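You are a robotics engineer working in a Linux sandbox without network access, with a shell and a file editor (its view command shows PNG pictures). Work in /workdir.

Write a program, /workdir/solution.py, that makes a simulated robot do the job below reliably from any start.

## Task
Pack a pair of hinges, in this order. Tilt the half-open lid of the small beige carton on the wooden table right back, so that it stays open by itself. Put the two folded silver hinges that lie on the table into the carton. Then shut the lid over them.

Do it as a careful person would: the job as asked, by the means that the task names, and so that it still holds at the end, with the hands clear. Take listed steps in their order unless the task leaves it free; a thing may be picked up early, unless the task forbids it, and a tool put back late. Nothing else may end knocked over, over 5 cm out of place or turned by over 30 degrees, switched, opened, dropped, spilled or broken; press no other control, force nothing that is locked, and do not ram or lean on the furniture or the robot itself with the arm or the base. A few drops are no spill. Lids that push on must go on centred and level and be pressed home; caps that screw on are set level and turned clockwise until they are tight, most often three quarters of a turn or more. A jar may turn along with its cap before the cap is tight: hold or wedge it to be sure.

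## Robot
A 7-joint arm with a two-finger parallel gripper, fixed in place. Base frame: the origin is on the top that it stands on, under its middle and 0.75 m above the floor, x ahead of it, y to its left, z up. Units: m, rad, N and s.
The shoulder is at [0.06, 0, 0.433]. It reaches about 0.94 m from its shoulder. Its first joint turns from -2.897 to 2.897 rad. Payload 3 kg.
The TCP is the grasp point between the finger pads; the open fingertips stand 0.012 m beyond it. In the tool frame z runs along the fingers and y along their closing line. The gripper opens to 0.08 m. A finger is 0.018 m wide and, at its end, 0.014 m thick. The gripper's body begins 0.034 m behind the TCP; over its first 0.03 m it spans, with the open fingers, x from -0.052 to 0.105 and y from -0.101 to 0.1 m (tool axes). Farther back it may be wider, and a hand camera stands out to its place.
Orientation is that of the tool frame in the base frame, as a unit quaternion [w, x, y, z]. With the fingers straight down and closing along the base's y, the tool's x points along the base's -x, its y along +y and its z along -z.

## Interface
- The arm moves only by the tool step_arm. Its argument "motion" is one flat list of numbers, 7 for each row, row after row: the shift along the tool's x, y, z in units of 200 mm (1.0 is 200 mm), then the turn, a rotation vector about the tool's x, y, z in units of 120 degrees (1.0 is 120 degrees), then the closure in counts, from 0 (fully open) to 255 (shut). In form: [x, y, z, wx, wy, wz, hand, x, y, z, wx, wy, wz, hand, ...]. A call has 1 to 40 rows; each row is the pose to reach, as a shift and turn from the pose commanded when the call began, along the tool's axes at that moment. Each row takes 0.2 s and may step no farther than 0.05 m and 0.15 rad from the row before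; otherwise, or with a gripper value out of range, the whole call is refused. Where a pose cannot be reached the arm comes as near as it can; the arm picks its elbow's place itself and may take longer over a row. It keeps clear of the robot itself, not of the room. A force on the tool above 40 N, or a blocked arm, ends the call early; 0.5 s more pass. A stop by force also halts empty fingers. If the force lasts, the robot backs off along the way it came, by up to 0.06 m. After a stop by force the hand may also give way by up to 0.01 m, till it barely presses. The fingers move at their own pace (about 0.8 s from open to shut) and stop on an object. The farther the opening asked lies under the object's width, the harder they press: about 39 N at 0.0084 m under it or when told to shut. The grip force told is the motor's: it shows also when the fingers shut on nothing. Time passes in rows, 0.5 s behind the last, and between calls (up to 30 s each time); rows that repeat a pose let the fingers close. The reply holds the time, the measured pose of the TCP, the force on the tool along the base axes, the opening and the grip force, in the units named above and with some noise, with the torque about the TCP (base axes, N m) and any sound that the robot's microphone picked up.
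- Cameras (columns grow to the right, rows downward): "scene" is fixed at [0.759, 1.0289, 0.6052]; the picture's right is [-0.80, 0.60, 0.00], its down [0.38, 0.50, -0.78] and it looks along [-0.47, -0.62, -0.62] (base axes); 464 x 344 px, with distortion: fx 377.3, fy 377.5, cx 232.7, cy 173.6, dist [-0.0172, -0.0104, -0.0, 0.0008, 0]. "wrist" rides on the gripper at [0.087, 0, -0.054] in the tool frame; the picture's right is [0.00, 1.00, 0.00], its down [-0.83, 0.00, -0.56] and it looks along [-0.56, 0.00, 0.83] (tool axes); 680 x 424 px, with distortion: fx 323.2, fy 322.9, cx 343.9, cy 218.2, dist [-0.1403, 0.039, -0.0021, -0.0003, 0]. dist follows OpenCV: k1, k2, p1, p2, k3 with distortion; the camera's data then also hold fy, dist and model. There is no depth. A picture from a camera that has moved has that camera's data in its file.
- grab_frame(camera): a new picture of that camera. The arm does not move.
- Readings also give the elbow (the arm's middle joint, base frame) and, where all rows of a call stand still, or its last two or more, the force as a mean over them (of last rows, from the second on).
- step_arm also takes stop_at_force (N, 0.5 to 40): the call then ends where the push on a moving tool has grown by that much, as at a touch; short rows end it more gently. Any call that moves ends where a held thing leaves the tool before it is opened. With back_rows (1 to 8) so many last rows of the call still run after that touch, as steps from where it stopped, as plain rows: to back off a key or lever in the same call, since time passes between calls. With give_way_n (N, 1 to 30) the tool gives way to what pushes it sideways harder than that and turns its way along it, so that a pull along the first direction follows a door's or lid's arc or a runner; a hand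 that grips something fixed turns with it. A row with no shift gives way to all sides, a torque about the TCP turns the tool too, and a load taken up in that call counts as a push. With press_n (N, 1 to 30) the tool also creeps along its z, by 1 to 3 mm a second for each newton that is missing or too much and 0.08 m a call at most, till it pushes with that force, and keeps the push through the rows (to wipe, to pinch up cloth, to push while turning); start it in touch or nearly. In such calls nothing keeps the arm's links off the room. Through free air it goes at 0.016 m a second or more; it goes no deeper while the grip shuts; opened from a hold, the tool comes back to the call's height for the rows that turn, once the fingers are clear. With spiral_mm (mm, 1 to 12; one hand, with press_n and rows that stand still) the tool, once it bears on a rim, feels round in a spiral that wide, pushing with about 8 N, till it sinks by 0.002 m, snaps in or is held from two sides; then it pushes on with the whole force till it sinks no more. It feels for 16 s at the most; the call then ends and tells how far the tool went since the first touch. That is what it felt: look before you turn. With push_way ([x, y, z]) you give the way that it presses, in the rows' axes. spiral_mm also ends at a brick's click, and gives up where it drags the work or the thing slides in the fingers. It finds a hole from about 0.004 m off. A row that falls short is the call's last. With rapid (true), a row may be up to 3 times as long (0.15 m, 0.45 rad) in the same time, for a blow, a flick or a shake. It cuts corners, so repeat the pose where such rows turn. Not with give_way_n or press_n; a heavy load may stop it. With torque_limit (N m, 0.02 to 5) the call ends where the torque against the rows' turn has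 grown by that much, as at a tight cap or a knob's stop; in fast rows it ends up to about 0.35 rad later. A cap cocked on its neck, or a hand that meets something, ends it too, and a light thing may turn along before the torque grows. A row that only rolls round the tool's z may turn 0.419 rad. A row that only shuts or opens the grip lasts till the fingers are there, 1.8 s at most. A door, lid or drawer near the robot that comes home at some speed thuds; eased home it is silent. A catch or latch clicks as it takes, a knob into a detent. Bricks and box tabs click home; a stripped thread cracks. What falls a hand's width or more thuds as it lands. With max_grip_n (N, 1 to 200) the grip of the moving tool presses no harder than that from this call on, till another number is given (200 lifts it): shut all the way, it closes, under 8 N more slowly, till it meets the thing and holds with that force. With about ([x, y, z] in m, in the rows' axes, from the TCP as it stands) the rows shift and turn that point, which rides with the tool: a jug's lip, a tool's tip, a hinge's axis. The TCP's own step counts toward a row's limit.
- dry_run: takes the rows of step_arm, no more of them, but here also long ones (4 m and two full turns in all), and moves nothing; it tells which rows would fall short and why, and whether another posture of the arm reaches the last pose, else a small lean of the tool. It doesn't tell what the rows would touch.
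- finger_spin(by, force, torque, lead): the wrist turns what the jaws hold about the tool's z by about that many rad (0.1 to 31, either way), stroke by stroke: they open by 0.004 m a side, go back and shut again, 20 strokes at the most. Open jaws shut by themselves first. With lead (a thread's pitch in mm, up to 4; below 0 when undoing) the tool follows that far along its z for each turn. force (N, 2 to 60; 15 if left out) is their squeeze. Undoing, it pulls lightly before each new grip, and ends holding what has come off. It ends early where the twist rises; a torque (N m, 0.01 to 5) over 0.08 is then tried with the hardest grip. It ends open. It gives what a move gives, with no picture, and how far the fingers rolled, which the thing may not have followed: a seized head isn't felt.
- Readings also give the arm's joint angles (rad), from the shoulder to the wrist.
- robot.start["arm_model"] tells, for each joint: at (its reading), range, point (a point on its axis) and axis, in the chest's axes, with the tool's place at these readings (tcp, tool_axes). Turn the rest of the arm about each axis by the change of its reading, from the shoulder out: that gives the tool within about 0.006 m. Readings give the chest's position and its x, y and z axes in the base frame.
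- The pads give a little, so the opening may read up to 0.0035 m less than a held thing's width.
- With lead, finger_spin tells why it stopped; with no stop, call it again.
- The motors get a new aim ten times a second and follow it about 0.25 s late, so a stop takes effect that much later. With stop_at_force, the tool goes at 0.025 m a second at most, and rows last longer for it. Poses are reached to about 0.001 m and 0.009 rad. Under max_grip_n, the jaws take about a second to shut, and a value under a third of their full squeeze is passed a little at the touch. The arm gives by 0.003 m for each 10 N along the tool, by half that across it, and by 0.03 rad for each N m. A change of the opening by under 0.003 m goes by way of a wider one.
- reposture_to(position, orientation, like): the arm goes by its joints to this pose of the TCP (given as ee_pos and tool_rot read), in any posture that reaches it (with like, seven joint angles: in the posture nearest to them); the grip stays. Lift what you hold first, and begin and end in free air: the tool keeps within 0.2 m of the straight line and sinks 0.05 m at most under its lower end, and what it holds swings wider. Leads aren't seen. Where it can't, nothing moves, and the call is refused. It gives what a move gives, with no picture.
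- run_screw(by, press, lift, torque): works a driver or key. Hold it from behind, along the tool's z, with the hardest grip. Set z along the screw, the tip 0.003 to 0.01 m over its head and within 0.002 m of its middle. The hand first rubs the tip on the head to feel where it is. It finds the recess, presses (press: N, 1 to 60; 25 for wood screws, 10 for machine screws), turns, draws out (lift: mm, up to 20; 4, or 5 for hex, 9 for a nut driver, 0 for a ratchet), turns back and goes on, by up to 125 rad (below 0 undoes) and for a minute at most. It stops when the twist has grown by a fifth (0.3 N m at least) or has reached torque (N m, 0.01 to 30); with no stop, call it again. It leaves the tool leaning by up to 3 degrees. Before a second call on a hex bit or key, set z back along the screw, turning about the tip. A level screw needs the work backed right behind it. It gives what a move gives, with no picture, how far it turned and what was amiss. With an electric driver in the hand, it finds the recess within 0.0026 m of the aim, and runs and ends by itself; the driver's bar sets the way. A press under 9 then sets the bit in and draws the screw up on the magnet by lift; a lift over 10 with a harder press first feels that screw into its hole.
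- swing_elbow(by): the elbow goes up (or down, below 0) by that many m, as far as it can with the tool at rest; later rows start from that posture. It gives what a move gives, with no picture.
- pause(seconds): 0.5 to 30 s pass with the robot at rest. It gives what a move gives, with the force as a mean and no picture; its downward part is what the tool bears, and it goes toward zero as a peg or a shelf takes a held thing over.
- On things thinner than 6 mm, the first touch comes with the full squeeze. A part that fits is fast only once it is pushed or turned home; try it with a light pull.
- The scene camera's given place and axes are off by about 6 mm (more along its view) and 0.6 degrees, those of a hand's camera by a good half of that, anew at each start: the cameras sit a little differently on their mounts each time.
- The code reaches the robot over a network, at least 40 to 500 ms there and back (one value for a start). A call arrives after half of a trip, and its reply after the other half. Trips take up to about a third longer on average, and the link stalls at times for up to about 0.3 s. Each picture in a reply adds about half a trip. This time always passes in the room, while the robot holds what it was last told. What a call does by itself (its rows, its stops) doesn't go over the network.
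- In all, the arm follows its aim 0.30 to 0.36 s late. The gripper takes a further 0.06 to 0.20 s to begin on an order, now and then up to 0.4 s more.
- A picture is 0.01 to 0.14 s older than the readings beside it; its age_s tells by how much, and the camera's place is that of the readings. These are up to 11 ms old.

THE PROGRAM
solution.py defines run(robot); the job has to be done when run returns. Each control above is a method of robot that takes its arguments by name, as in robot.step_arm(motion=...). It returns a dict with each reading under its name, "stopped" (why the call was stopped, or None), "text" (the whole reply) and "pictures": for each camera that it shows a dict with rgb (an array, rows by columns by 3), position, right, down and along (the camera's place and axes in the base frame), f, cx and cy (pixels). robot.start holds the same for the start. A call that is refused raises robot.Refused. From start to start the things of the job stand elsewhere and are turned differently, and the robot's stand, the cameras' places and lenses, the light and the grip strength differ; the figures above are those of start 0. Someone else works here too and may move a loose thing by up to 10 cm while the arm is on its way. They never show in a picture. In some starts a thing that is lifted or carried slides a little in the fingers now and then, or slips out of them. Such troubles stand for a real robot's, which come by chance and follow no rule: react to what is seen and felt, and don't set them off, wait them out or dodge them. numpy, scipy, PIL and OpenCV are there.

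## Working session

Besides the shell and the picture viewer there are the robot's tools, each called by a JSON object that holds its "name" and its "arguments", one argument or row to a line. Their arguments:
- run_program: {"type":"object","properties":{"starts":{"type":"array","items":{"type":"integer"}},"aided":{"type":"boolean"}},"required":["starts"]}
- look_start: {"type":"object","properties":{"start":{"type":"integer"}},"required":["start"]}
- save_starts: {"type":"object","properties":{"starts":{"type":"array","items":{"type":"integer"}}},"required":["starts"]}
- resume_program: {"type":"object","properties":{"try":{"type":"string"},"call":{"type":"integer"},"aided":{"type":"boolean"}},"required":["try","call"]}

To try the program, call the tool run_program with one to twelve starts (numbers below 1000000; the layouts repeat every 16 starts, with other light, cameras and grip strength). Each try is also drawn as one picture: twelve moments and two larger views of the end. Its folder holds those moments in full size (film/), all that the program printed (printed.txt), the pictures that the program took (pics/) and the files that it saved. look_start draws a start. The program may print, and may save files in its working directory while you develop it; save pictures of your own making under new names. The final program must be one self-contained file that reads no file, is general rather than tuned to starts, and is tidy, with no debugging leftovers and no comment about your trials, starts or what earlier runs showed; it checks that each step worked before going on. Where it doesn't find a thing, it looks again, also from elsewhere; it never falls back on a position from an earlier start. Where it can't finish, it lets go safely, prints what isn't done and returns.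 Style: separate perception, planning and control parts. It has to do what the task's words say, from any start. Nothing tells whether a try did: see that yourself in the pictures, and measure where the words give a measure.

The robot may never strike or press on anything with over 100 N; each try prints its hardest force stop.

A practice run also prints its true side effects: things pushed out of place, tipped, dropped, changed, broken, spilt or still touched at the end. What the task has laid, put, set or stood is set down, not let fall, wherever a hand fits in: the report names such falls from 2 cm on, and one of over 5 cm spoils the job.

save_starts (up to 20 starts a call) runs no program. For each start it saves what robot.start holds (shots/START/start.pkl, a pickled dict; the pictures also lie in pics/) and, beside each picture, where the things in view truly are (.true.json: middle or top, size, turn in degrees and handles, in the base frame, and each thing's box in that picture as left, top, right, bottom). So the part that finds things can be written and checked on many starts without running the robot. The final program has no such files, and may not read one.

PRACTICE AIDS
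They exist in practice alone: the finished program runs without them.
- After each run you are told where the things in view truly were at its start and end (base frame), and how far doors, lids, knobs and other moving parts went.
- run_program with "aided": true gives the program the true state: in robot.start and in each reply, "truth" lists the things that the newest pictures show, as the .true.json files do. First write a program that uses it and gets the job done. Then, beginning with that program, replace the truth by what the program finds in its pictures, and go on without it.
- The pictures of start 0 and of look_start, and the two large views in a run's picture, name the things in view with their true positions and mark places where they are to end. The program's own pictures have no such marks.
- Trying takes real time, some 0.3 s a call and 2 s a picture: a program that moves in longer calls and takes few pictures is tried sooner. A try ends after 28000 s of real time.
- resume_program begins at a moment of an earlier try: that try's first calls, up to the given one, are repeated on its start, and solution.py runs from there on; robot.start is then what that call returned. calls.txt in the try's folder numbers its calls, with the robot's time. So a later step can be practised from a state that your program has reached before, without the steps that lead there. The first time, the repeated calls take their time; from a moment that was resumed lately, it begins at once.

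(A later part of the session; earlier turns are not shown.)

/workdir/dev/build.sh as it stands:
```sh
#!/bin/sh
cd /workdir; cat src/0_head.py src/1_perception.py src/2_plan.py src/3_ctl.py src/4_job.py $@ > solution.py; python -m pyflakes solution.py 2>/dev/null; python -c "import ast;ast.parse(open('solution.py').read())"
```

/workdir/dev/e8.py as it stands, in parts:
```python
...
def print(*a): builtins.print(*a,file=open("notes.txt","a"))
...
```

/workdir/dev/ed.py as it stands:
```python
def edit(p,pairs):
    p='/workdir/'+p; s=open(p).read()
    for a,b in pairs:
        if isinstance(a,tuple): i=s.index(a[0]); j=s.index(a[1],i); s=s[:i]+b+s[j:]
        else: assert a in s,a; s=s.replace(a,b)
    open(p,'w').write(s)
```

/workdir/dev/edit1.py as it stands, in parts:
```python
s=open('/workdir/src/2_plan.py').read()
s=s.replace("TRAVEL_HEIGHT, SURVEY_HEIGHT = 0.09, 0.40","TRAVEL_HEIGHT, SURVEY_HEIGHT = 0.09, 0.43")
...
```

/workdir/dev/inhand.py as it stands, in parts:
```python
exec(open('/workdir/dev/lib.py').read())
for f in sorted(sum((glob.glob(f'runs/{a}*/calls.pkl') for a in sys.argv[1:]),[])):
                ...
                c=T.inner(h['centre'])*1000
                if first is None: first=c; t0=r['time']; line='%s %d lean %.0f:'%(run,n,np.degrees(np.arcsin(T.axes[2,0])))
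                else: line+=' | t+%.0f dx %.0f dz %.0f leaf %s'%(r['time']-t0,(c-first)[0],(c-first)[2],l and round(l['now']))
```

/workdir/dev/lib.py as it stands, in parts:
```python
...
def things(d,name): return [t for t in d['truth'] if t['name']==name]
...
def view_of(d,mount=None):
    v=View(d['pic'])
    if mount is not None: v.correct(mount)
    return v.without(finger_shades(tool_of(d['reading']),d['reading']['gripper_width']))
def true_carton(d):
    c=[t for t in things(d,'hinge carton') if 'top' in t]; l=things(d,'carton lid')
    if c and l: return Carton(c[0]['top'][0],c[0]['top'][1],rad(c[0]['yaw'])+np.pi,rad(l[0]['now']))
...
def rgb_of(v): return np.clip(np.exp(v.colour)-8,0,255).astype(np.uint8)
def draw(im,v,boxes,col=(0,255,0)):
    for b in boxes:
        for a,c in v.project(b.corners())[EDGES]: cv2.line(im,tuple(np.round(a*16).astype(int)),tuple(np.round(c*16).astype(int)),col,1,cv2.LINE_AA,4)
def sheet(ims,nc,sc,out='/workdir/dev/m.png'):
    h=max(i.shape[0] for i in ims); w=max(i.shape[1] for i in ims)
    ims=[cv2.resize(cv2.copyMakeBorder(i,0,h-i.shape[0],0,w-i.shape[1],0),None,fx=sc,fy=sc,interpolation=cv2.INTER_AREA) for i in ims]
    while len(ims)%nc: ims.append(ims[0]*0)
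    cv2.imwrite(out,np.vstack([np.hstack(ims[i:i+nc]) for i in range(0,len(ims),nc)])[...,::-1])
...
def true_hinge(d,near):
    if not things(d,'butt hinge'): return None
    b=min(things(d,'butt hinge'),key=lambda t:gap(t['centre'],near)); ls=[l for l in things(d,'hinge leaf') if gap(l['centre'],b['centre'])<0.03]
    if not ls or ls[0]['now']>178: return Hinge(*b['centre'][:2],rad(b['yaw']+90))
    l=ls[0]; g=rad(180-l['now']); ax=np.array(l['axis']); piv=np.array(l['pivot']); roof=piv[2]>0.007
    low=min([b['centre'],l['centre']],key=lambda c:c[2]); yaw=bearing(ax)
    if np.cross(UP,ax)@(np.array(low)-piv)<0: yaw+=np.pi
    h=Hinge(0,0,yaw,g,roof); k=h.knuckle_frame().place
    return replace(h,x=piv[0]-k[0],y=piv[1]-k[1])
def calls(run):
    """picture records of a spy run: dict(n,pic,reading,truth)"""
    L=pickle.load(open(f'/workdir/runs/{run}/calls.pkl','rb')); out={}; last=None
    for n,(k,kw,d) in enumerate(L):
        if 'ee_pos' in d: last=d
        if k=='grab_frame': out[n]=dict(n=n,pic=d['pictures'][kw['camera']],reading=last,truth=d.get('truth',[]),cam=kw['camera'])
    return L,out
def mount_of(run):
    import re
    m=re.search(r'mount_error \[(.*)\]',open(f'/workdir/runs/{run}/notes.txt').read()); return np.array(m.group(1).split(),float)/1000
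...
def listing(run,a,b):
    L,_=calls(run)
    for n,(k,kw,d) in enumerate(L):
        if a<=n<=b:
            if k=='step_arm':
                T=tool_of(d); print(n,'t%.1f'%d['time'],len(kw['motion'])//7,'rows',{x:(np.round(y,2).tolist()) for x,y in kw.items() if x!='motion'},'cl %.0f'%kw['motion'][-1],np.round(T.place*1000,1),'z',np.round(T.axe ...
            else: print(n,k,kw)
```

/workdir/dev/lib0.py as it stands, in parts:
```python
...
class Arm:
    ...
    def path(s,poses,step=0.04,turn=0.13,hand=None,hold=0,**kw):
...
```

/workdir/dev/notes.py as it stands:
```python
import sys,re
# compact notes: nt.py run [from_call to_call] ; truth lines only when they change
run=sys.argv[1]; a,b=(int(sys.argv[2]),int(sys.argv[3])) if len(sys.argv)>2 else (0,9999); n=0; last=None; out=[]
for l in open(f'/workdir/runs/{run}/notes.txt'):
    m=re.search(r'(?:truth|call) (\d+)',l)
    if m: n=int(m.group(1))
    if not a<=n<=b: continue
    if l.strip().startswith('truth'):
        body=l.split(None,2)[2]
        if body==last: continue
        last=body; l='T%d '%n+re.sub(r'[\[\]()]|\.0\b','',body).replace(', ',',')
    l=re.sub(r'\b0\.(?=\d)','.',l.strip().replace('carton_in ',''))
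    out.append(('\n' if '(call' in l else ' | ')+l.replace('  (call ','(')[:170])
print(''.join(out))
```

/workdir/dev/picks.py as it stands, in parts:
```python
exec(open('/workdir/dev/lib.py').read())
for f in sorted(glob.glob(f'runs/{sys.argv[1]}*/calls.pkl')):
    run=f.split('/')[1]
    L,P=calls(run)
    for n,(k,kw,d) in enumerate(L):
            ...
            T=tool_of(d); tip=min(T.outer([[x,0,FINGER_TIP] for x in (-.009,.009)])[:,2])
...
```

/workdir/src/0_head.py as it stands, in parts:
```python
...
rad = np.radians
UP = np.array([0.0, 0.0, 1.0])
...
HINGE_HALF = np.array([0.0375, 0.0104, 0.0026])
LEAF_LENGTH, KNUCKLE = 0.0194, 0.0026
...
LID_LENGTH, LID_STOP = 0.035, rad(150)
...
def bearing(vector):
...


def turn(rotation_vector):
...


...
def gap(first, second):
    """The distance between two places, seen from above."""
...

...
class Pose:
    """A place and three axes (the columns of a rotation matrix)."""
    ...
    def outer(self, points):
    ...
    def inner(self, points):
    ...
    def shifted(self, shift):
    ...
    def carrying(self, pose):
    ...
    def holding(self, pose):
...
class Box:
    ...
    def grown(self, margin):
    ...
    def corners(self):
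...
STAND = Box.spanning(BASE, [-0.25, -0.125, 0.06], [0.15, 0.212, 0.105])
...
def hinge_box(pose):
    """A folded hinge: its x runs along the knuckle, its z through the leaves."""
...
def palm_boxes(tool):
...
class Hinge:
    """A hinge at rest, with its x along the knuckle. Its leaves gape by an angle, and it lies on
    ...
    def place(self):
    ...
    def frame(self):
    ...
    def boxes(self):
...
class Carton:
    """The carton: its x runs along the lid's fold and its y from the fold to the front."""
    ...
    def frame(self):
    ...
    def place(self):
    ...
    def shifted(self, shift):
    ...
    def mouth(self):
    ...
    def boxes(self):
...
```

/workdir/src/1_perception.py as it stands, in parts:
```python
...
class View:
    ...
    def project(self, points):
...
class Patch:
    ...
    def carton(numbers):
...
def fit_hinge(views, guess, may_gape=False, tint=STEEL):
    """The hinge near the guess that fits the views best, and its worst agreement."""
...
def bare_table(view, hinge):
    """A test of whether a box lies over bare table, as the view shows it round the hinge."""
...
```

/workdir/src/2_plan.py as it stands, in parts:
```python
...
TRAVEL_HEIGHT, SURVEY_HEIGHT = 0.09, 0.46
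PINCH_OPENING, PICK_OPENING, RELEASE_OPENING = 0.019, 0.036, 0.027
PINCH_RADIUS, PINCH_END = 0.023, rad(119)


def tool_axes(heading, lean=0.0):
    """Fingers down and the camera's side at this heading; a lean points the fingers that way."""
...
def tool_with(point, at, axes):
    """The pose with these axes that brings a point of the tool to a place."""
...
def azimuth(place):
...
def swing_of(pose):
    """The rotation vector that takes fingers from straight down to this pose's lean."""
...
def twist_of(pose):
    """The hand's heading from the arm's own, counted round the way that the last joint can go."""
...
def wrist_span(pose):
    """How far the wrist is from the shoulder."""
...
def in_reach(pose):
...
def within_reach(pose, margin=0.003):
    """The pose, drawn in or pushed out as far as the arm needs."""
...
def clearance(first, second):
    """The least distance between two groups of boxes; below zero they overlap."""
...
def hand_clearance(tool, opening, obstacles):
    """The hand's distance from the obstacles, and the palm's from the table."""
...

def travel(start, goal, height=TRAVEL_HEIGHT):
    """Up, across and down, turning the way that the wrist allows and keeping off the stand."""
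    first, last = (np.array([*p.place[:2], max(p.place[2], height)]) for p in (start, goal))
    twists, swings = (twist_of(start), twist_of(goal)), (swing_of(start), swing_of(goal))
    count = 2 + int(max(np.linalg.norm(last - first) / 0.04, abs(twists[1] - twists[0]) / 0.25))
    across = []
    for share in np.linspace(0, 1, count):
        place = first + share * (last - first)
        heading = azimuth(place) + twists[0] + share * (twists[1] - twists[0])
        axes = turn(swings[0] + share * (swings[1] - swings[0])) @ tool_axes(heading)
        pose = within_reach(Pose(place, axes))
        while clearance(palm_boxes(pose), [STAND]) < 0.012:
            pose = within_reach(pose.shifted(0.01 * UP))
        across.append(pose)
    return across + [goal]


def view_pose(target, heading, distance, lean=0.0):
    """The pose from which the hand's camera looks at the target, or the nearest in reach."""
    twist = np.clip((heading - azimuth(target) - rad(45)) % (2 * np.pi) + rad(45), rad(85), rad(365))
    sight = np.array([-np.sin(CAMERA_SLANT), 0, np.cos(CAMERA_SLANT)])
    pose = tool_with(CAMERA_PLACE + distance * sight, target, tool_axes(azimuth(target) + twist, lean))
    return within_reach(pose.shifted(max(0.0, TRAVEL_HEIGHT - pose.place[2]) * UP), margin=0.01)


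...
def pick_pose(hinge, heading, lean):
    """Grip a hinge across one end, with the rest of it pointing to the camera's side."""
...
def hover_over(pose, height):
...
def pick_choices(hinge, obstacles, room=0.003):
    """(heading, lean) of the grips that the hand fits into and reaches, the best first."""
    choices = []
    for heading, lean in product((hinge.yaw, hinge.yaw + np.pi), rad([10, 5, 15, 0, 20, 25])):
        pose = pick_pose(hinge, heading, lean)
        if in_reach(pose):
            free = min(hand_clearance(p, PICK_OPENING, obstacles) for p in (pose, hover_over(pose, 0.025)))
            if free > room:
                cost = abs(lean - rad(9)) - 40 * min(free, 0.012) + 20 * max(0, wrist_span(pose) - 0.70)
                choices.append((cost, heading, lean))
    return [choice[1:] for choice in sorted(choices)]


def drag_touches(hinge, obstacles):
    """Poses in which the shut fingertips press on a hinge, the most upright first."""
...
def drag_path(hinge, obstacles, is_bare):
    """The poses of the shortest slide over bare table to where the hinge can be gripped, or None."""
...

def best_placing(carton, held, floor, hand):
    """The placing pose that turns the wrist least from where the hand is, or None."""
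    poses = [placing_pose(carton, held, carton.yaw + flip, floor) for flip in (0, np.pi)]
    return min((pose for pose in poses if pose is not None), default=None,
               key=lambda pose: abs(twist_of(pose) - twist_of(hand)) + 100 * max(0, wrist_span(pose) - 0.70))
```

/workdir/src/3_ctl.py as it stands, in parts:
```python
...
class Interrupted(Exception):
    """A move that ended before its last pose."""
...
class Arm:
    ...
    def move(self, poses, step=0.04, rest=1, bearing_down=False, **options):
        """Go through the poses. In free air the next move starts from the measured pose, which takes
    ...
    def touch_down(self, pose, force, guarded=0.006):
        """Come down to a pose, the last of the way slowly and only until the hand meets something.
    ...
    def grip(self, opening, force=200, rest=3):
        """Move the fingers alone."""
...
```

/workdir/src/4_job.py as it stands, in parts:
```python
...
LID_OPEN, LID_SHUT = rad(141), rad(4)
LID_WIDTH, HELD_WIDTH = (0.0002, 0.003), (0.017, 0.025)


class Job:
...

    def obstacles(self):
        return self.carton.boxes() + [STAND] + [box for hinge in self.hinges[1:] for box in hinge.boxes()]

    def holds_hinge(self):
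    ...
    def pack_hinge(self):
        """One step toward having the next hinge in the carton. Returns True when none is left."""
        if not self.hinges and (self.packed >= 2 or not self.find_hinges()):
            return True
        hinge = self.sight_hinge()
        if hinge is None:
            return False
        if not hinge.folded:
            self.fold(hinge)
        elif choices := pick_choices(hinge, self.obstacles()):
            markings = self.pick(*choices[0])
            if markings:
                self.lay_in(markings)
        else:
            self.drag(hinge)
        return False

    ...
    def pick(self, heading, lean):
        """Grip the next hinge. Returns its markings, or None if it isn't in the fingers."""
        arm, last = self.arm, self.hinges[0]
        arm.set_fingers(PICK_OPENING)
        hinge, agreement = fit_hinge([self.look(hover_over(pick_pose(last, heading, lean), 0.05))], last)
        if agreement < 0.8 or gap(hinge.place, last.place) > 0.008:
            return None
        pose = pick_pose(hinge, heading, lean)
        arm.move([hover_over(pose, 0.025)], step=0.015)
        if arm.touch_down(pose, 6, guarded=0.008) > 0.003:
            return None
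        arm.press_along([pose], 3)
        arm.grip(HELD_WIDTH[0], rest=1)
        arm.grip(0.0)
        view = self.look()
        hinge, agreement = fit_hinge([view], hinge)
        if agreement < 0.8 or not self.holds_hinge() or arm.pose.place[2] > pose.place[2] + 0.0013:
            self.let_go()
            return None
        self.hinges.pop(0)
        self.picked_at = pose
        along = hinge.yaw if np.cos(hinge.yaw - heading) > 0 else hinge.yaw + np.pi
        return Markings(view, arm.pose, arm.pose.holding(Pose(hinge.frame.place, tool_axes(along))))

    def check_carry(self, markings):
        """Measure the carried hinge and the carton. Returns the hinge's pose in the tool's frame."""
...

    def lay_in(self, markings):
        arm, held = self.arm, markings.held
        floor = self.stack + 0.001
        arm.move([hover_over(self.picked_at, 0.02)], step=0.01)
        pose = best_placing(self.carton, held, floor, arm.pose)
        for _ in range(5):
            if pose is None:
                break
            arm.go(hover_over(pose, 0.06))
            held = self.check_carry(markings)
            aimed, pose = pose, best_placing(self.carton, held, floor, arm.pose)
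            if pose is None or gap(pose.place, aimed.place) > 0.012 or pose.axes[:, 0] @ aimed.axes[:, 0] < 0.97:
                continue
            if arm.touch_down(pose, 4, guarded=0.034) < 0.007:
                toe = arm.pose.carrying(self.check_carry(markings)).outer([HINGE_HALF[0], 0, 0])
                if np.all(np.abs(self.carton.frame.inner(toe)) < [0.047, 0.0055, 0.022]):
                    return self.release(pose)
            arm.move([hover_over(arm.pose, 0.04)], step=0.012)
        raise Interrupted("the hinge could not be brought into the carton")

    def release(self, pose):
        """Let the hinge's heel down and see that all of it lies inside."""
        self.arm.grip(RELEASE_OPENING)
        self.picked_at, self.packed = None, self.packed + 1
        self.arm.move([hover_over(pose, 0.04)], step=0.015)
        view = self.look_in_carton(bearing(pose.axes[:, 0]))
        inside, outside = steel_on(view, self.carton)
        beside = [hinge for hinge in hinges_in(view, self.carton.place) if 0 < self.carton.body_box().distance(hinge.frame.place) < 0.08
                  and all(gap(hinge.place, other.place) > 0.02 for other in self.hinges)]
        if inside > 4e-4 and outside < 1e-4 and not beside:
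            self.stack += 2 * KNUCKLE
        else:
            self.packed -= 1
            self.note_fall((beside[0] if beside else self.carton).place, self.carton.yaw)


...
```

View /workdir/dev/m.png

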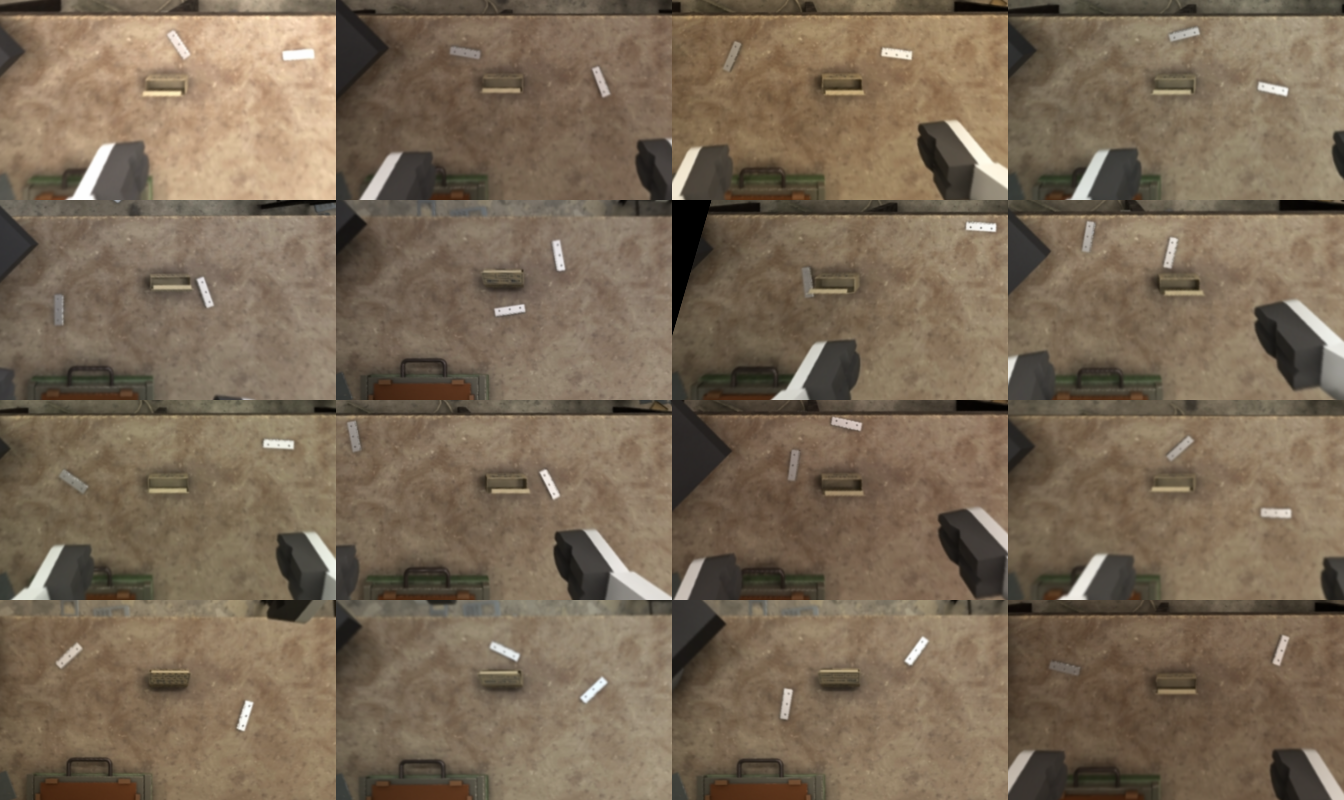

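```bash
cd /workdir; cat > /tmp/e.py <<'E'
exec(open('dev/ed.py').read())
edit('src/2_plan.py',[
("""PINCH_RADIUS, PINCH_END = 0.023, rad(119)
""","""PINCH_RADIUS, PINCH_END = 0.023, rad(119)
CARRY_HEIGHT, CARRY_ROOM, WAITING_DISTANCE = 0.011, 0.006, 0.058
"""),
(("def travel(","def view_pose"),'''def sweep(start, goal, pivot=(0, 0, 0), step=0.04):
    """Poses in which a point of the tool goes straight while the wrist turns the way that it can."""
    twists, swings = (twist_of(start), twist_of(goal)), (swing_of(start), swing_of(goal))
    first, last = start.outer(pivot), goal.outer(pivot)
    count = 2 + int(max(np.linalg.norm(last - first), 0.16 * abs(twists[1] - twists[0])) / step)
    for share in np.linspace(0, 1, count):
        heading = azimuth(start.place + share * (goal.place - start.place)) + twists[0] + share * (twists[1] - twists[0])
        axes = turn(swings[0] + share * (swings[1] - swings[0])) @ tool_axes(heading)
        yield tool_with(pivot, first + share * (last - first), axes)


def raised(pose, is_clear):
    """The lowest pose in reach above this one that passes a test."""
    poses = (within_reach(pose.shifted(lift * UP), margin=0.0) for lift in np.arange(0, 0.2, 0.003))
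    return next(filter(is_clear, poses), pose.shifted(0.2 * UP))


def travel(start, goal, height=TRAVEL_HEIGHT):
    """Up, across and down, keeping off the stand."""
    ends = (pose.shifted(max(0.0, height - pose.place[2]) * UP) for pose in (start, goal))
    return [raised(within_reach(pose), lambda pose: clearance(palm_boxes(pose), [STAND]) > 0.012)
            for pose in sweep(*ends)] + [goal]


'''),
("cost = abs(lean - rad(9))","cost = abs(lean - rad(4))"),
("""def best_placing(""",'''def carried_over(pose, held, obstacles):
    """The pose, raised just enough for the hand and its hinge to clear the table and the obstacles."""
    def is_clear(pose):
        hinge = hinge_box(pose.carrying(held))
        return (hinge.corners()[:, 2].min() > CARRY_HEIGHT and clearance([hinge], obstacles) > CARRY_ROOM
                and hand_clearance(pose, 2 * HINGE_HALF[1], obstacles) > CARRY_ROOM)

    return raised(pose, is_clear)


def lined_up(carton, held, placing, x, y):
    """Upright fingers, turned as for placing, with the hinge on the table at a place in the carton's frame."""
    return tool_with(held.place, carton.frame.outer([x, y, KNUCKLE]), tool_axes(bearing(placing.axes[:, 0])))


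def carry_path(start, carton, held, placing, obstacles):
    """Round the carton to its front, low over the table: a hinge that falls far springs open."""
    x, y, _ = carton.frame.inner(start.outer(held.place))
    before = y > WAITING_DISTANCE
    corner = lined_up(carton, held, placing, np.clip(x, -0.07, 0.07) if before else np.copysign(0.11, x), 0.075)
    poses = [*sweep(start, corner, held.place, 0.02),
             *sweep(corner, lined_up(carton, held, placing, 0, WAITING_DISTANCE), held.place, 0.02)]
    poses = [carried_over(pose, held, obstacles) for pose in poses]
    heights = [max(pose.place[2] for pose in poses[max(0, k - 1):k + 2]) for k in range(len(poses))]
    return [hover_over(pose, height - pose.place[2]) for pose, height in zip(poses, heights)]


def hop_path(start, carton, held, placing):
    """Up, with a halt that keeps the corner sharp, and across the front wall to the mouth."""
    over = carried_over(lined_up(carton, held, placing, 0, 0), held, carton.boxes())
    corner = start.shifted(max(0.0, over.place[2] - start.place[2]) * UP)
    return [corner, corner, over]


def best_placing('''),
])
edit('src/4_job.py',[
("""        arm.grip(HELD_WIDTH[0], rest=1)
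        arm.grip(0.0)
""","""        arm.grip(0.0, force=HINGE_SQUEEZE, rest=5)
"""),
("LID_WIDTH, HELD_WIDTH = (0.0002, 0.003), (0.017, 0.025)\n","LID_WIDTH, HELD_WIDTH = (0.0002, 0.003), (0.017, 0.025)\nHINGE_SQUEEZE = 14\n"),
(("    def lay_in(","    def release("),'''    def lay_in(self, markings):
        arm, held = self.arm, markings.held
        floor = self.stack + 0.001
        pose = best_placing(self.carton, held, floor, arm.pose)
        for _ in range(5):
            if pose is None:
                break
            arm.move(carry_path(arm.pose, self.carton, held, pose, self.carton.boxes() + self.loose_boxes(self.hinges)))
            held = self.check_carry(markings)
            pose = best_placing(self.carton, held, floor, arm.pose)
            if pose is None or gap(arm.pose.place, lined_up(self.carton, held, pose, 0, WAITING_DISTANCE).place) > 0.015:
                continue
            arm.move(hop_path(arm.pose, self.carton, held, pose), step=0.02)
            if arm.touch_down(pose, 4, guarded=0.06) < 0.007:
                toe = arm.pose.carrying(self.check_carry(markings)).outer([HINGE_HALF[0], 0, 0])
                if np.all(np.abs(self.carton.frame.inner(toe)) < [0.047, 0.0055, 0.022]):
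                    return self.release(pose)
            arm.move([hover_over(arm.pose, 0.04)], step=0.012)
        raise Interrupted("the hinge could not be brought into the carton")

'''),
("""    def obstacles(self):
        return self.carton.boxes() + [STAND] + [box for hinge in self.hinges[1:] for box in hinge.boxes()]
""","""    def obstacles(self, hinges):
        return self.carton.boxes() + [STAND] + [box for hinge in hinges for box in hinge.boxes()]
"""),
("self.carton.boxes() + self.loose_boxes(self.hinges)","self.obstacles(self.hinges)"),
("self.obstacles()","self.obstacles(self.hinges[1:])"),
])
E
python /tmp/e.py; cat > /tmp/a.py <<'E'
exec(open('/workdir/dev/lib.py').read())
for s in range(16):
    run=sorted(glob.glob(f'runs/0*_start{s}/calls.pkl'))[-1].split('/')[1]; L,P=calls(run)
    d=P[min(n for n in P if P[n]['cam']=='wrist')]; c=replace(true_carton(d),lid=LID_STOP)
    hs=[Hinge(*t['centre'][:2],rad(t['yaw']+90)) for t in things(d,'butt hinge')]
    for i,h in enumerate(hs):
        ob=c.boxes()+[STAND]+[b for j,o in enumerate(hs) if j!=i for b in o.boxes()]
        ch=pick_choices(h,ob)
        if not ch: continue
        t=time.time()
        pp=pick_pose(h,*ch[0]); held=pp.holding(Pose(h.frame.place,tool_axes(ch[0][0])))
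        pl=best_placing(c,held,0.0025,pp); path=carry_path(pp,c,held,pl,ob); hop=hop_path(path[-1],c,held,pl)
        z=[round(hinge_box(p.carrying(held)).corners()[:,2].min()*1000) for p in path]
        print(s,'lean %.0f'%np.degrees(ch[0][1]),'turn %.0f'%np.degrees(twist_of(pl)-twist_of(pp)),'n',len(path),'reach',all(in_reach(p) for p in path+hop),'z',z[0],max(z),z[-1],'high',sum(np.array(z)>20),'hop',round(hop[-1].place[2]*1000),round(pl.place[2]*1000),'%.1fs'%(time.time()-t))
E
python /tmp/a.py
```

```text
0 lean 20 turn -0 n 19 reach True z 16 16 11 high 0 hop 73 50 1.2s
0 lean 5 turn 69 n 13 reach True z 12 14 12 high 0 hop 54 51 1.4s
1 lean 5 turn 67 n 17 reach True z 12 14 12 high 0 hop 54 51 1.3s
1 lean 5 turn 23 n 8 reach True z 16 16 12 high 0 hop 54 51 1.4s
2 lean 5 turn 13 n 10 reach True z 13 15 12 high 0 hop 54 51 1.0s
2 lean 5 turn -53 n 16 reach True z 12 14 12 high 0 hop 54 51 1.2s
3 lean 5 turn 11 n 17 reach True z 12 15 12 high 0 hop 54 51 1.3s
3 lean 5 turn -1 n 7 reach True z 16 16 12 high 0 hop 54 51 1.2s
4 lean 20 turn 65 n 17 reach True z 16 16 11 high 0 hop 73 50 0.8s
4 lean 5 turn 66 n 19 reach True z 12 14 12 high 0 hop 54 51 1.6s
5 lean 5 turn 88 n 18 reach True z 12 14 12 high 0 hop 54 51 1.1s
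6 lean 15 turn 14 n 21 reach True z 13 15 11 high 0 hop 67 51 1.0s
6 lean 20 turn 87 n 19 reach True z 16 16 11 high 0 hop 73 50 1.0s
7 lean 5 turn -66 n 15 reach True z 12 14 12 high 0 hop 54 51 1.1s
7 lean 15 turn -55 n 15 reach True z 16 16 11 high 0 hop 67 51 0.7s
8 lean 20 turn 10 n 17 reach True z 16 16 11 high 0 hop 73 50 1.0s
8 lean 5 turn 33 n 16 reach True z 12 14 12 high 0 hop 54 51 1.2s
9 lean 5 turn 92 n 22 reach True z 12 14 12 high 0 hop 54 51 1.5s
10 lean 5 turn 30 n 8 reach True z 13 15 12 high 0 hop 54 51 1.1s
10 lean 5 turn -71 n 20 reach True z 12 14 12 high 0 hop 54 51 1.5s
11 lean 5 turn -4 n 19 reach True z 12 14 12 high 0 hop 54 51 1.1s
11 lean 5 turn -31 n 9 reach True z 12 15 12 high 0 hop 54 51 1.2s
12 lean 5 turn -77 n 20 reach True z 12 14 12 high 0 hop 54 51 1.4s
12 lean 5 turn -32 n 16 reach True z 12 14 12 high 0 hop 54 51 1.1s
13 lean 0 turn -43 n 16 reach True z 12 12 12 high 0 hop 54 51 1.5s
13 lean 5 turn 36 n 7 reach True z 13 15 12 high 0 hop 54 51 1.0s
14 lean 5 turn -46 n 14 reach True z 12 15 12 high 0 hop 54 51 1.2s
14 lean 5 turn 84 n 19 reach True z 12 14 12 high 0 hop 54 51 1.4s
15 lean 5 turn 115 n 21 reach True z 12 15 12 high 0 hop 54 51 0.9s
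15 lean 5 turn 14 n 17 reach True z 12 14 12 high 0 hop 54 51 1.0s
```

```bash
cd /workdir; dev/build.sh dev/spy.py
```

```text
(no output)
```

{"name": "run_program", "arguments": {
  "starts": [8,11,9,1,4,7],
  "aided": true
}}

```text
start 8: the program ran to its end; ended at 230 s after 96 calls; force stops 0; side effects: none; picture: runs/021_start8/film.png
truly, at the start (base frame, m): carton lid middle [0.466, 0.383, 0.045], turned to 65.0 degrees (shut 0.0, open 150.0); butt hinge middle [0.588, 0.647, 0.003], turned 132.0 degrees; hinge carton top [0.46, 0.389, 0.001], turned -135.0 degrees; butt hinge middle [0.293, 0.221, 0.003], turned 99.0 degrees; hinge leaf middle [0.293, 0.219, 0.005], turned to 180.0 degrees (shut 180.0, open 0.0); hinge carton middle [0.46, 0.389, 0.014], turned -135.0 degrees
truly, at the end (base frame, m): carton lid middle [0.457, 0.393, 0.027], turned to -0.0 degrees (shut 0.0, open 150.0); hinge carton top [0.458, 0.392, 0.001], turned -135.0 degrees; hinge carton middle [0.458, 0.392, 0.014], turned -135.0 degrees; twin electrodes middle [0.596, 0.04, 0.135], slid to -0.0 (shut 0.0, open 0.031); welding shuttle middle [0.543, 0.037, 0.028], slid to 0.0 (shut 0.0, open 0.105)
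truly, parts that move: carton lid turns from 0 (shut) to 150 (open) degrees: 65 at the start, -0 to 150 on the way, -0 at the end; hinge leaf turns from 180 (shut) to 0 (open) degrees: 180 at the start, 180 to 180 on the way, 180 at the end; hinge leaf turns from 180 (shut) to 0 (open) degrees: 180 at the start, 180 to 180 on the way, 180 at the end; hinge leaf turns from 180 (shut) to 0 (open) degrees: 180 at the start, 180 to 180 on the way, 180 at the end; twin electrodes slides from 0 (shut) to 31 (open) mm: -0 at the start, -0 to -0 on the way, -0 at the end; welding shuttle slides from 0 (shut) to 105 (open) mm: 0 at the start, 0 to 0 on the way, 0 at the end; hinge leaf turns from 180 (shut) to 0 (open) degrees: 176.3 at the start, 176.3 to 176.3 on the way, 176.3 at the end; hinge leaf turns from 180 (shut) to 0 (open) degrees: 176.3 at the start, 176.3 to 176.3 on the way, 176.3 at the end
Both hinges are in the carton and its lid is shut.

start 11: the program ran to its end; ended at 229 s after 107 calls; force stops 0; side effects: none; picture: runs/021_start11/film.png
truly, at the start (base frame, m): carton lid middle [0.431, 0.347, 0.045], turned to 65.0 degrees (shut 0.0, open 150.0); butt hinge middle [0.657, 0.472, 0.003], turned -47.0 degrees; hinge carton top [0.424, 0.354, 0.001], turned -135.0 degrees; butt hinge middle [0.371, 0.418, 0.003], turned 177.0 degrees; hinge carton middle [0.424, 0.354, 0.014], turned -135.0 degrees; hinge leaf middle [0.373, 0.417, 0.005], turned to 180.0 degrees (shut 180.0, open 0.0); twin electrodes middle [0.561, 0.005, 0.135], slid to -0.0 (shut 0.0, open 0.031); hinge leaf middle [0.656, 0.473, 0.005], turned to 180.0 degrees (shut 180.0, open 0.0); welding shuttle middle [0.507, 0.002, 0.028], slid to 0.0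 (shut 0.0, open 0.105)
truly, at the end (base frame, m): carton lid middle [0.417, 0.36, 0.027], turned to -0.0 degrees (shut 0.0, open 150.0); hinge carton top [0.419, 0.359, 0.001], turned -135.0 degrees; hinge carton middle [0.419, 0.359, 0.014], turned -135.0 degrees; twin electrodes middle [0.561, 0.005, 0.135], slid to -0.0 (shut 0.0, open 0.031); welding shuttle middle [0.507, 0.002, 0.028], slid to 0.0 (shut 0.0, open 0.105)
truly, parts that move: carton lid turns from 0 (shut) to 150 (open) degrees: 65 at the start, -0 to 148.2 on the way, -0 at the end; hinge leaf turns from 180 (shut) to 0 (open) degrees: 180 at the start, 180 to 180 on the way, 180 at the end; twin electrodes slides from 0 (shut) to 31 (open) mm: -0 at the start, -0 to -0 on the way, -0 at the end; hinge leaf turns from 180 (shut) to 0 (open) degrees: 180 at the start, 180 to 180 on the way, 180 at the end; welding shuttle slides from 0 (shut) to 105 (open) mm: 0 at the start, 0 to 0 on the way, 0 at the end; hinge leaf turns from 180 (shut) to 0 (open) degrees: 180 at the start, 180 to 180 on the way, 180 at the end; hinge leaf turns from 180 (shut) to 0 (open) degrees: 176.7 at the start, 176.7 to 176.7 on the way, 176.7 at the end; hinge leaf turns from 180 (shut) to 0 (open) degrees: 175.6 at the start, 175.6 to 175.6 on the way, 175.6 at the end
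Trying again: the hinge left the fingers
Both hinges are in the carton and its lid is shut.

start 9: the program ran to its end; ended at 145 s after 62 calls; force stops 0; side effects: none; picture: runs/021_start9/film.png
truly, at the start (base frame, m): carton lid middle [0.572, 0.489, 0.045], turned to 65.0 degrees (shut 0.0, open 150.0); butt hinge middle [0.65, 0.57, 0.003], turned 72.0 degrees; hinge carton top [0.566, 0.495, 0.001], turned -135.0 degrees; butt hinge middle [0.224, 0.311, 0.003], turned 56.0 degrees; twin electrodes middle [0.702, 0.147, 0.135], slid to -0.0 (shut 0.0, open 0.031); bench welder main switch middle [0.62, -0.007, 0.106], turned to 0.0 degrees (shut 0.0, open 90.0); welding shuttle middle [0.649, 0.143, 0.028], slid to 0.0 (shut 0.0, open 0.105); bench welder heat dial middle [0.572, -0.056, 0.106], turned to 0.0 degrees (shut -50.0, open 50.0); bench welder weld button middle [0.615, -0.106, 0.211], slid to -0.0 (shut 0.0, open 0.005); bench welder counter reset button middle [0.525, -0.105, 0.107], slid to -0.0 (shut 0.0, open 0.003); steel flap blank middle [0.46, 0.0, 0.001], turned -114.0 degrees; hinge carton middle [0.566, 0.495, 0.014], turned -135.0 degrees; hinge leaf middle [0.223, 0.309, 0.005], turned to 180.0 degrees (shut 180.0, open 0.0); steel flap blank middle [0.366, -0.047, 0.001], turned -148.0 degrees
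truly, at the end (base frame, m): carton lid middle [0.584, 0.476, 0.037], turned to 150.0 degrees (shut 0.0, open 150.0); butt hinge middle [0.65, 0.57, 0.003], turned 72.0 degrees; hinge carton top [0.561, 0.501, 0.001], turned -136.0 degrees; butt hinge middle [0.56, 0.499, 0.004], turned 132.0 degrees; hinge carton middle [0.561, 0.501, 0.014], turned -136.0 degrees; hinge leaf middle [0.649, 0.568, 0.005], turned to 180.0 degrees (shut 180.0, open 0.0); hinge leaf middle [0.561, 0.497, 0.006], turned to 178.2 degrees (shut 180.0, open 0.0)
truly, parts that move: carton lid turns from 0 (shut) to 150 (open) degrees: 65 at the start, 65 to 150 on the way, 150 at the end; twin electrodes slides from 0 (shut) to 31 (open) mm: -0 at the start, -0 to -0 on the way, -0 at the end; bench welder main switch turns from 0 (shut) to 90 (open) degrees: 0 at the start, 0 to 0 on the way, 0 at the end; welding shuttle slides from 0 (shut) to 105 (open) mm: 0 at the start, 0 to 0 on the way, 0 at the end; bench welder heat dial turns from -50 (shut) to 50 (open) degrees: 0 at the start, 0 to 0 on the way, 0 at the end; bench welder weld button slides from 0 (shut) to 5 (open) mm: -0 at the start, -0 to -0 on the way, -0 at the end; bench welder counter reset button slides from 0 (shut) to 3 (open) mm: -0 at the start, -0 to -0 on the way, -0 at the end; hinge leaf turns from 180 (shut) to 0 (open) degrees: 180 at the start, 180 to 180 on the way, 180 at the end
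Stopped: a hinge lies where the fingers can't get at it.
Not done: put both hinges in, shut the lid.

start 1: the program ran to its end; ended at 230 s after 92 calls; force stops 0; side effects: none; picture: runs/021_start1/film.png
truly, at the start (base frame, m): carton lid middle [0.395, 0.312, 0.045], turned to 65.0 degrees (shut 0.0, open 150.0); butt hinge middle [0.561, 0.489, 0.003], turned 66.0 degrees; hinge carton top [0.389, 0.318, 0.001], turned -135.0 degrees; butt hinge middle [0.27, 0.301, 0.003], turned 125.0 degrees; hinge carton middle [0.389, 0.318, 0.014], turned -135.0 degrees; twin electrodes middle [0.525, -0.03, 0.135], slid to -0.0 (shut 0.0, open 0.031); hinge leaf middle [0.271, 0.299, 0.005], turned to 180.0 degrees (shut 180.0, open 0.0); hinge leaf middle [0.56, 0.487, 0.005], turned to 180.0 degrees (shut 180.0, open 0.0); welding shuttle middle [0.472, -0.033, 0.028], slid to 0.0 (shut 0.0, open 0.105)
truly, at the end (base frame, m): carton lid middle [0.385, 0.322, 0.027], turned to -0.0 degrees (shut 0.0, open 150.0); hinge carton top [0.387, 0.32, 0.001], turned -135.0 degrees; hinge carton middle [0.387, 0.32, 0.014], turned -135.0 degrees; twin electrodes middle [0.525, -0.03, 0.135], slid to -0.0 (shut 0.0, open 0.031); welding shuttle middle [0.472, -0.033, 0.028], slid to 0.0 (shut 0.0, open 0.105)
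truly, parts that move: carton lid turns from 0 (shut) to 150 (open) degrees: 65 at the start, -0 to 150 on the way, -0 at the end; twin electrodes slides from 0 (shut) to 31 (open) mm: -0 at the start, -0 to -0 on the way, -0 at the end; hinge leaf turns from 180 (shut) to 0 (open) degrees: 180 at the start, 180 to 180 on the way, 180 at the end; hinge leaf turns from 180 (shut) to 0 (open) degrees: 180 at the start, 180 to 180 on the way, 180 at the end; welding shuttle slides from 0 (shut) to 105 (open) mm: 0 at the start, 0 to 0 on the way, 0 at the end; hinge leaf turns from 180 (shut) to 0 (open) degrees: 180 at the start, 180 to 180 on the way, 180 at the end; hinge leaf turns from 180 (shut) to 0 (open) degrees: 180 at the start, 180 to 180 on the way, 180 at the end; hinge leaf turns from 180 (shut) to 0 (open) degrees: 179.9 at the start, 179.9 to 179.9 on the way, 179.9 at the end
Both hinges are in the carton and its lid is shut.

start 4: the program ran to its end; ended at 226 s after 93 calls; force stops 0; side effects: none; picture: runs/021_start4/film.png
truly, at the start (base frame, m): carton lid middle [0.431, 0.347, 0.045], turned to 65.0 degrees (shut 0.0, open 150.0); butt hinge middle [0.506, 0.396, 0.003], turned -115.0 degrees; hinge carton top [0.424, 0.354, 0.001], turned -135.0 degrees; butt hinge middle [0.28, 0.111, 0.003], turned 45.0 degrees; twin electrodes middle [0.561, 0.005, 0.135], slid to -0.0 (shut 0.0, open 0.031); welding shuttle middle [0.507, 0.002, 0.028], slid to 0.0 (shut 0.0, open 0.105); bench welder main switch middle [0.479, -0.149, 0.106], turned to 0.0 degrees (shut 0.0, open 90.0); bench welder heat dial middle [0.43, -0.197, 0.106], turned to 0.0 degrees (shut -50.0, open 50.0); bench welder weld button middle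 [0.474, -0.247, 0.211], slid to -0.0 (shut 0.0, open 0.005); hinge leaf middle [0.279, 0.11, 0.005], turned to 180.0 degrees (shut 180.0, open 0.0); steel flap blank middle [0.318, -0.141, 0.001], turned -114.0 degrees; hinge carton middle [0.424, 0.354, 0.014], turned -135.0 degrees; hinge leaf middle [0.507, 0.397, 0.005], turned to 180.0 degrees (shut 180.0, open 0.0)
truly, at the end (base frame, m): carton lid middle [0.417, 0.361, 0.027], turned to -0.0 degrees (shut 0.0, open 150.0); hinge carton top [0.419, 0.36, 0.001], turned -135.0 degrees; hinge carton middle [0.419, 0.36, 0.014], turned -135.0 degrees; twin electrodes middle [0.561, 0.005, 0.135], slid to -0.0 (shut 0.0, open 0.031); welding shuttle middle [0.507, 0.002, 0.028], slid to 0.0 (shut 0.0, open 0.105)
truly, parts that move: carton lid turns from 0 (shut) to 150 (open) degrees: 65 at the start, -0 to 150 on the way, -0 at the end; twin electrodes slides from 0 (shut) to 31 (open) mm: -0 at the start, -0 to -0 on the way, -0 at the end; welding shuttle slides from 0 (shut) to 105 (open) mm: 0 at the start, 0 to 0 on the way, 0 at the end; bench welder main switch turns from 0 (shut) to 90 (open) degrees: 0 at the start, 0 to 0 on the way, 0 at the end; bench welder heat dial turns from -50 (shut) to 50 (open) degrees: 0 at the start, 0 to 0 on the way, 0 at the end; bench welder weld button slides from 0 (shut) to 5 (open) mm: -0 at the start, -0 to -0 on the way, -0 at the end; hinge leaf turns from 180 (shut) to 0 (open) degrees: 180 at the start, 180 to 180 on the way, 180 at the end; hinge leaf turns from 180 (shut) to 0 (open) degrees: 180 at the start, 180 to 180 on the way, 180 at the end
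Both hinges are in the carton and its lid is shut.

start 7: the program ran to its end; ended at 199 s after 86 calls; force stops 0; side effects: none; picture: runs/021_start7/film.png
truly, at the start (base frame, m): carton lid middle [0.431, 0.347, 0.045], turned to 65.0 degrees (shut 0.0, open 150.0); butt hinge middle [0.364, 0.392, 0.003], turned 32.0 degrees; hinge carton top [0.424, 0.354, 0.001], turned -135.0 degrees; butt hinge middle [0.191, 0.277, 0.003], turned 35.0 degrees; hinge leaf middle [0.363, 0.391, 0.005], turned to 180.0 degrees (shut 180.0, open 0.0); hinge leaf middle [0.19, 0.276, 0.005], turned to 180.0 degrees (shut 180.0, open 0.0); hinge carton middle [0.424, 0.354, 0.014], turned -135.0 degrees
truly, at the end (base frame, m): carton lid middle [0.418, 0.361, 0.027], turned to -0.0 degrees (shut 0.0, open 150.0); hinge carton top [0.419, 0.359, 0.001], turned -135.0 degrees; hinge carton middle [0.419, 0.359, 0.014], turned -135.0 degrees; twin electrodes middle [0.561, 0.005, 0.135], slid to -0.0 (shut 0.0, open 0.031); welding shuttle middle [0.507, 0.002, 0.028], slid to 0.0 (shut 0.0, open 0.105)
truly, parts that move: carton lid turns from 0 (shut) to 150 (open) degrees: 65 at the start, -0 to 149.9 on the way, -0 at the end; hinge leaf turns from 180 (shut) to 0 (open) degrees: 180 at the start, 180 to 180 on the way, 180 at the end; hinge leaf turns from 180 (shut) to 0 (open) degrees: 180 at the start, 180 to 180 on the way, 180 at the end; twin electrodes slides from 0 (shut) to 31 (open) mm: -0 at the start, -0 to -0 on the way, -0 at the end; welding shuttle slides from 0 (shut) to 105 (open) mm: 0 at the start, 0 to 0 on the way, 0 at the end; hinge leaf turns from 180 (shut) to 0 (open) degrees: 176.1 at the start, 176.1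 to 176.1 on the way, 176.1 at the end; hinge leaf turns from 180 (shut) to 0 (open) degrees: 176.1 at the start, 176.1 to 176.1 on the way, 176.1 at the end; hinge leaf turns from 180 (shut) to 0 (open) degrees: 176.1 at the start, 176.1 to 176.1 on the way, 176.1 at the end
Both hinges are in the carton and its lid is shut.
```

```bash
cd /workdir; python dev/picks.py 021 | cut -c1-150; python dev/inhand.py 021; python dev/notes.py 021_start11 45 82 | cut -c1-620;  python dev/notes.py 021_start8 45 82 | cut -c1-620; python dev/notes.py 021_start9 45 82 | cut -c1-620
```

```text
021_start1 46 lean 5: | t+5 dx 1 dz 0 leaf 180 | t+14 dx 0 dz 0 leaf 180
021_start1 67 lean 5: | t+6 dx -0 dz 0 leaf 180 | t+13 dx -1 dz 0 leaf 180
021_start11 47 lean 4: | t+6 dx -1 dz 2 leaf 177 SLIP t+14
021_start11 82 lean 5: | t+4 dx -0 dz 0 leaf 180 | t+10 dx -0 dz 0 leaf 180
021_start4 46 lean 20: | t+8 dx -1 dz 0 leaf 180 | t+15 dx -0 dz 0 leaf 179
021_start4 66 lean 5: | t+7 dx -0 dz 1 leaf 180 | t+14 dx -1 dz 0 leaf 180
021_start7 43 lean 15: | t+7 dx -2 dz 3 leaf 176 | t+14 dx -0 dz 3 leaf 176
021_start7 62 lean 5: | t+5 dx -1 dz 2 leaf 178 | t+12 dx -0 dz 2 leaf 178
021_start8 47 lean 5: | t+6 dx -1 dz 3 leaf 176 | t+13 dx -1 dz 4 leaf 176
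021_start8 70 lean 20: | t+6 dx 1 dz -0 leaf 180 | t+13 dx -0 dz 1 leaf 180
021_start9 46 lean 5: | t+7 dx -0 dz 3 leaf 176 | t+15 dx -1 dz 4 leaf 176
 | T47 .419,.358,45 148.1 .657,.473,.003,43,0,.371,.418,.003,87,0
lay_in(47, t=102) | T49 .419,.358,45 148.1 .378,.399,.016,46,8,.371,.418,.003,87,0 176.7 | follow [P(.0270,.0001,.0132 p7) .922] | C(.4195,.3585,44.9,lid 150.0) | ! call 51 stopped in row 7: the held thing left the tool; the commanded pose is  [.2, -.4, .2] | touch_down .000752 | T52 .419,.358,45 148.1 .414,.356,.004,39,0,.371,.418,.003,87,0 150.7
let_go(52, t=116)
sight_hinge(54, t=119) | C(.4196,.3572,44.8,lid 150.0)
feel_in_carton(57, t=127) | C(.4194,.3581,44.4,lid 150.0) | steel_on [.00135 0] | ! call 64 stopped in row 13: the force on the tool changed by as much as was ask [.7, -.1, 1.5] | touch_down .00352
sight_hinge(65, t=143) | T67 .419,.358,45 148.1 .414,.356,.004,39,0,.371,.418,.003,87,0 | C(.4191,.3575,44.8,lid 150.0) | inspect H(.3728,.4180,86.9)
pick(73, t=157) | touch_down .000461 | T82 .419,.358,45 148.1 .414,.356,.004,39,0,.371,.417,.003,86,0
lay_in(82, t=172)
 | T47 .459,.391,45 150 .588,.647,.003,42,0,.293,.221,.003,10,0
lay_in(47, t=114) | T49 .459,.391,45 150 .588,.647,.003,42,0,.418,.43,.014,44,10 176.3 | follow [P(.0271,.0007,.0163 p10) .924] | C(.4593,.3919,45.6,lid 150.0) | touch_down .00067 | T52 .459,.391,45 150 .588,.647,.003,42,0,.463,.398,.026,45,32 176.3 | follow [P(.0295,.0007,.0134 p5) .56] | C(.4602,.3910,45.8,lid 150.0)
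release(52, t=127) | T56 .459,.391,45 150 .588,.647,.003,42,0,.461,.395,.004,46,0 | C(.4600,.3912,45.3,lid 150.0) | steel_on [.00135 0]
sight_hinge(56, t=135) | C(.4599,.3913,45.2,lid 150.0)
pick(59, t=144) | touch_down .000346
lay_in(70, t=165) | T72 .459,.391,45 150 .417,.434,.027,45,20,.461,.395,.004,46,0 | follow [P(.0256,.0004,.0223 p21) .945] | C(.4593,.3917,45.8,lid 150.0) | touch_down -.00204 | T75 .459,.391,45 150 .46,.393,.023,46,22,.461,.395,.004,46,0 | follow [P(.0244,.0005,.0235 p22) .903] | C(.4599,.3914,45.6,lid 150.0)
release(75, t=178) | T79 .459,.391,45 150 .46,.391,.009,46,0,.461,.395,.004,46,0 | C(.4601,.3908,45.4,lid 150.0) | steel_on [.00155 0]
shut_lid(79, t=186)
 | T46 .56,.501,45 150 .65,.57,.003,162,0,.223,.31,.003,146,0
lay_in(46, t=104) | T48 .56,.501,45 150 .65,.57,.003,162,0,.517,.541,.014,46,10 176.2 | follow [P(.0285,-.0005,.0158 p10) .795] | C(.5593,.5005,44.3,lid 150.0) | touch_down -.00126 | T51 .56,.501,45 150 .65,.57,.003,162,0,.555,.497,.023,45,32 176.4 | follow [P(.0288,-.0009,.0153 p8) .541] | C(.5594,.5002,45.0,lid 150.0)
release(51, t=118) | T55 .561,.501,44 150 .65,.57,.003,162,0,.56,.499,.004,42,0 | C(.5607,.4992,43.9,lid 150.0) | steel_on [.00142 0]
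sight_hinge(55, t=126) | C(.5609,.4993,43.9,lid 150.0)
drag(57, t=132)
let_go(59, t=135)
```

```bash
cd /workdir; cat > /tmp/a.py <<'E'
exec(open('/workdir/dev/lib.py').read())
run='021_start9'; L,P=calls(run); listing(run,56,62)
d=P[59]; v=view_of(d,mount_of(run)); c=Carton(.5609,.4993,rad(43.9),LID_STOP); h=Hinge(.65,.57,rad(162))
h,a=fit_hinge([view_of(P[57],mount_of(run))],h); print(h,a)
ob=c.boxes()+[STAND]
t=time.time()
T=list(islice(drag_touches(h,ob),3)); print([ (np.round(p.place,3),np.round(p.axes[:,2],2),wrist_span(p)) for p in T],time.time()-t)
print(drag_path(h,ob,lambda b:True) is not None,time.time()-t)
bare=bare_table(v,h); print(drag_path(h,ob,bare) is not None,time.time()-t)
im=rgb_of(v); draw(im,v,h.boxes())
for x in np.arange(-.12,.12,.01):
    for y in np.arange(-.12,.12,.01):
        b=hinge_box(Hinge(h.x+x,h.y+y,h.yaw).frame).grown(0.008); p=v.project(b.pose.place).astype(int); cv2.circle(im,tuple(p),2,(0,255,0) if bare(b) else (255,0,0),-1)
sheet([im],1,1.3)
E
python /tmp/a.py
```

```text
56 t131.6 21 rows {} cl 140 [632.1 571.  189.3] z [ 0.4  -0.13 -0.91] F [0.5, -0.6, -0.1] w 0.036 0.1 
57 grab_frame {'camera': 'wrist'}
58 t134.6 9 rows {} cl 140 [606.1 558.1 239.3] z [ 0.35 -0.36 -0.86] F [0.0, -0.2, -0.3] w 0.036 0.2 
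59 grab_frame {'camera': 'wrist'}
60 t142.3 4 rows {'max_grip_n': 200} cl 102 [606.  558.2 239.2] z [ 0.35 -0.36 -0.86] F [0.7, 0.1, 0.4] w 0.0476 0.1 
61 t143.7 3 rows {'max_grip_n': 200} cl 102 [605.8 557.8 259.7] z [ 0.35 -0.36 -0.86] F [-0.1, 0.0, -0.2] w 0.0476 0.0 
62 t145.3 4 rows {} cl 102 [605.1 556.9 339.5] z [ 0.35 -0.36 -0.86] F [0.3, 0.2, 0.3] w 0.0476 0.1 
Hinge(x=np.float64(0.6499301807054221), y=np.float64(0.5687250527075887), yaw=np.float64(2.8254925121032404), gape=0.0, roof=False) 0.9711497666525244
[(array([0.64, 0.58, 0.02]), array([ 0.18,  0.29, -0.94]), 0.710226098377258), (array([0.63, 0.58, 0.02]), array([ 0.18,  0.29, -0.94]), 0.7050493008493293), (array([0.67, 0.57, 0.02]), array([ 0.3 ,  0.29, -0.91]), 0.7121605815304727)] 0.5353612899780273
True 2.1214818954467773
True 3.816617727279663
```

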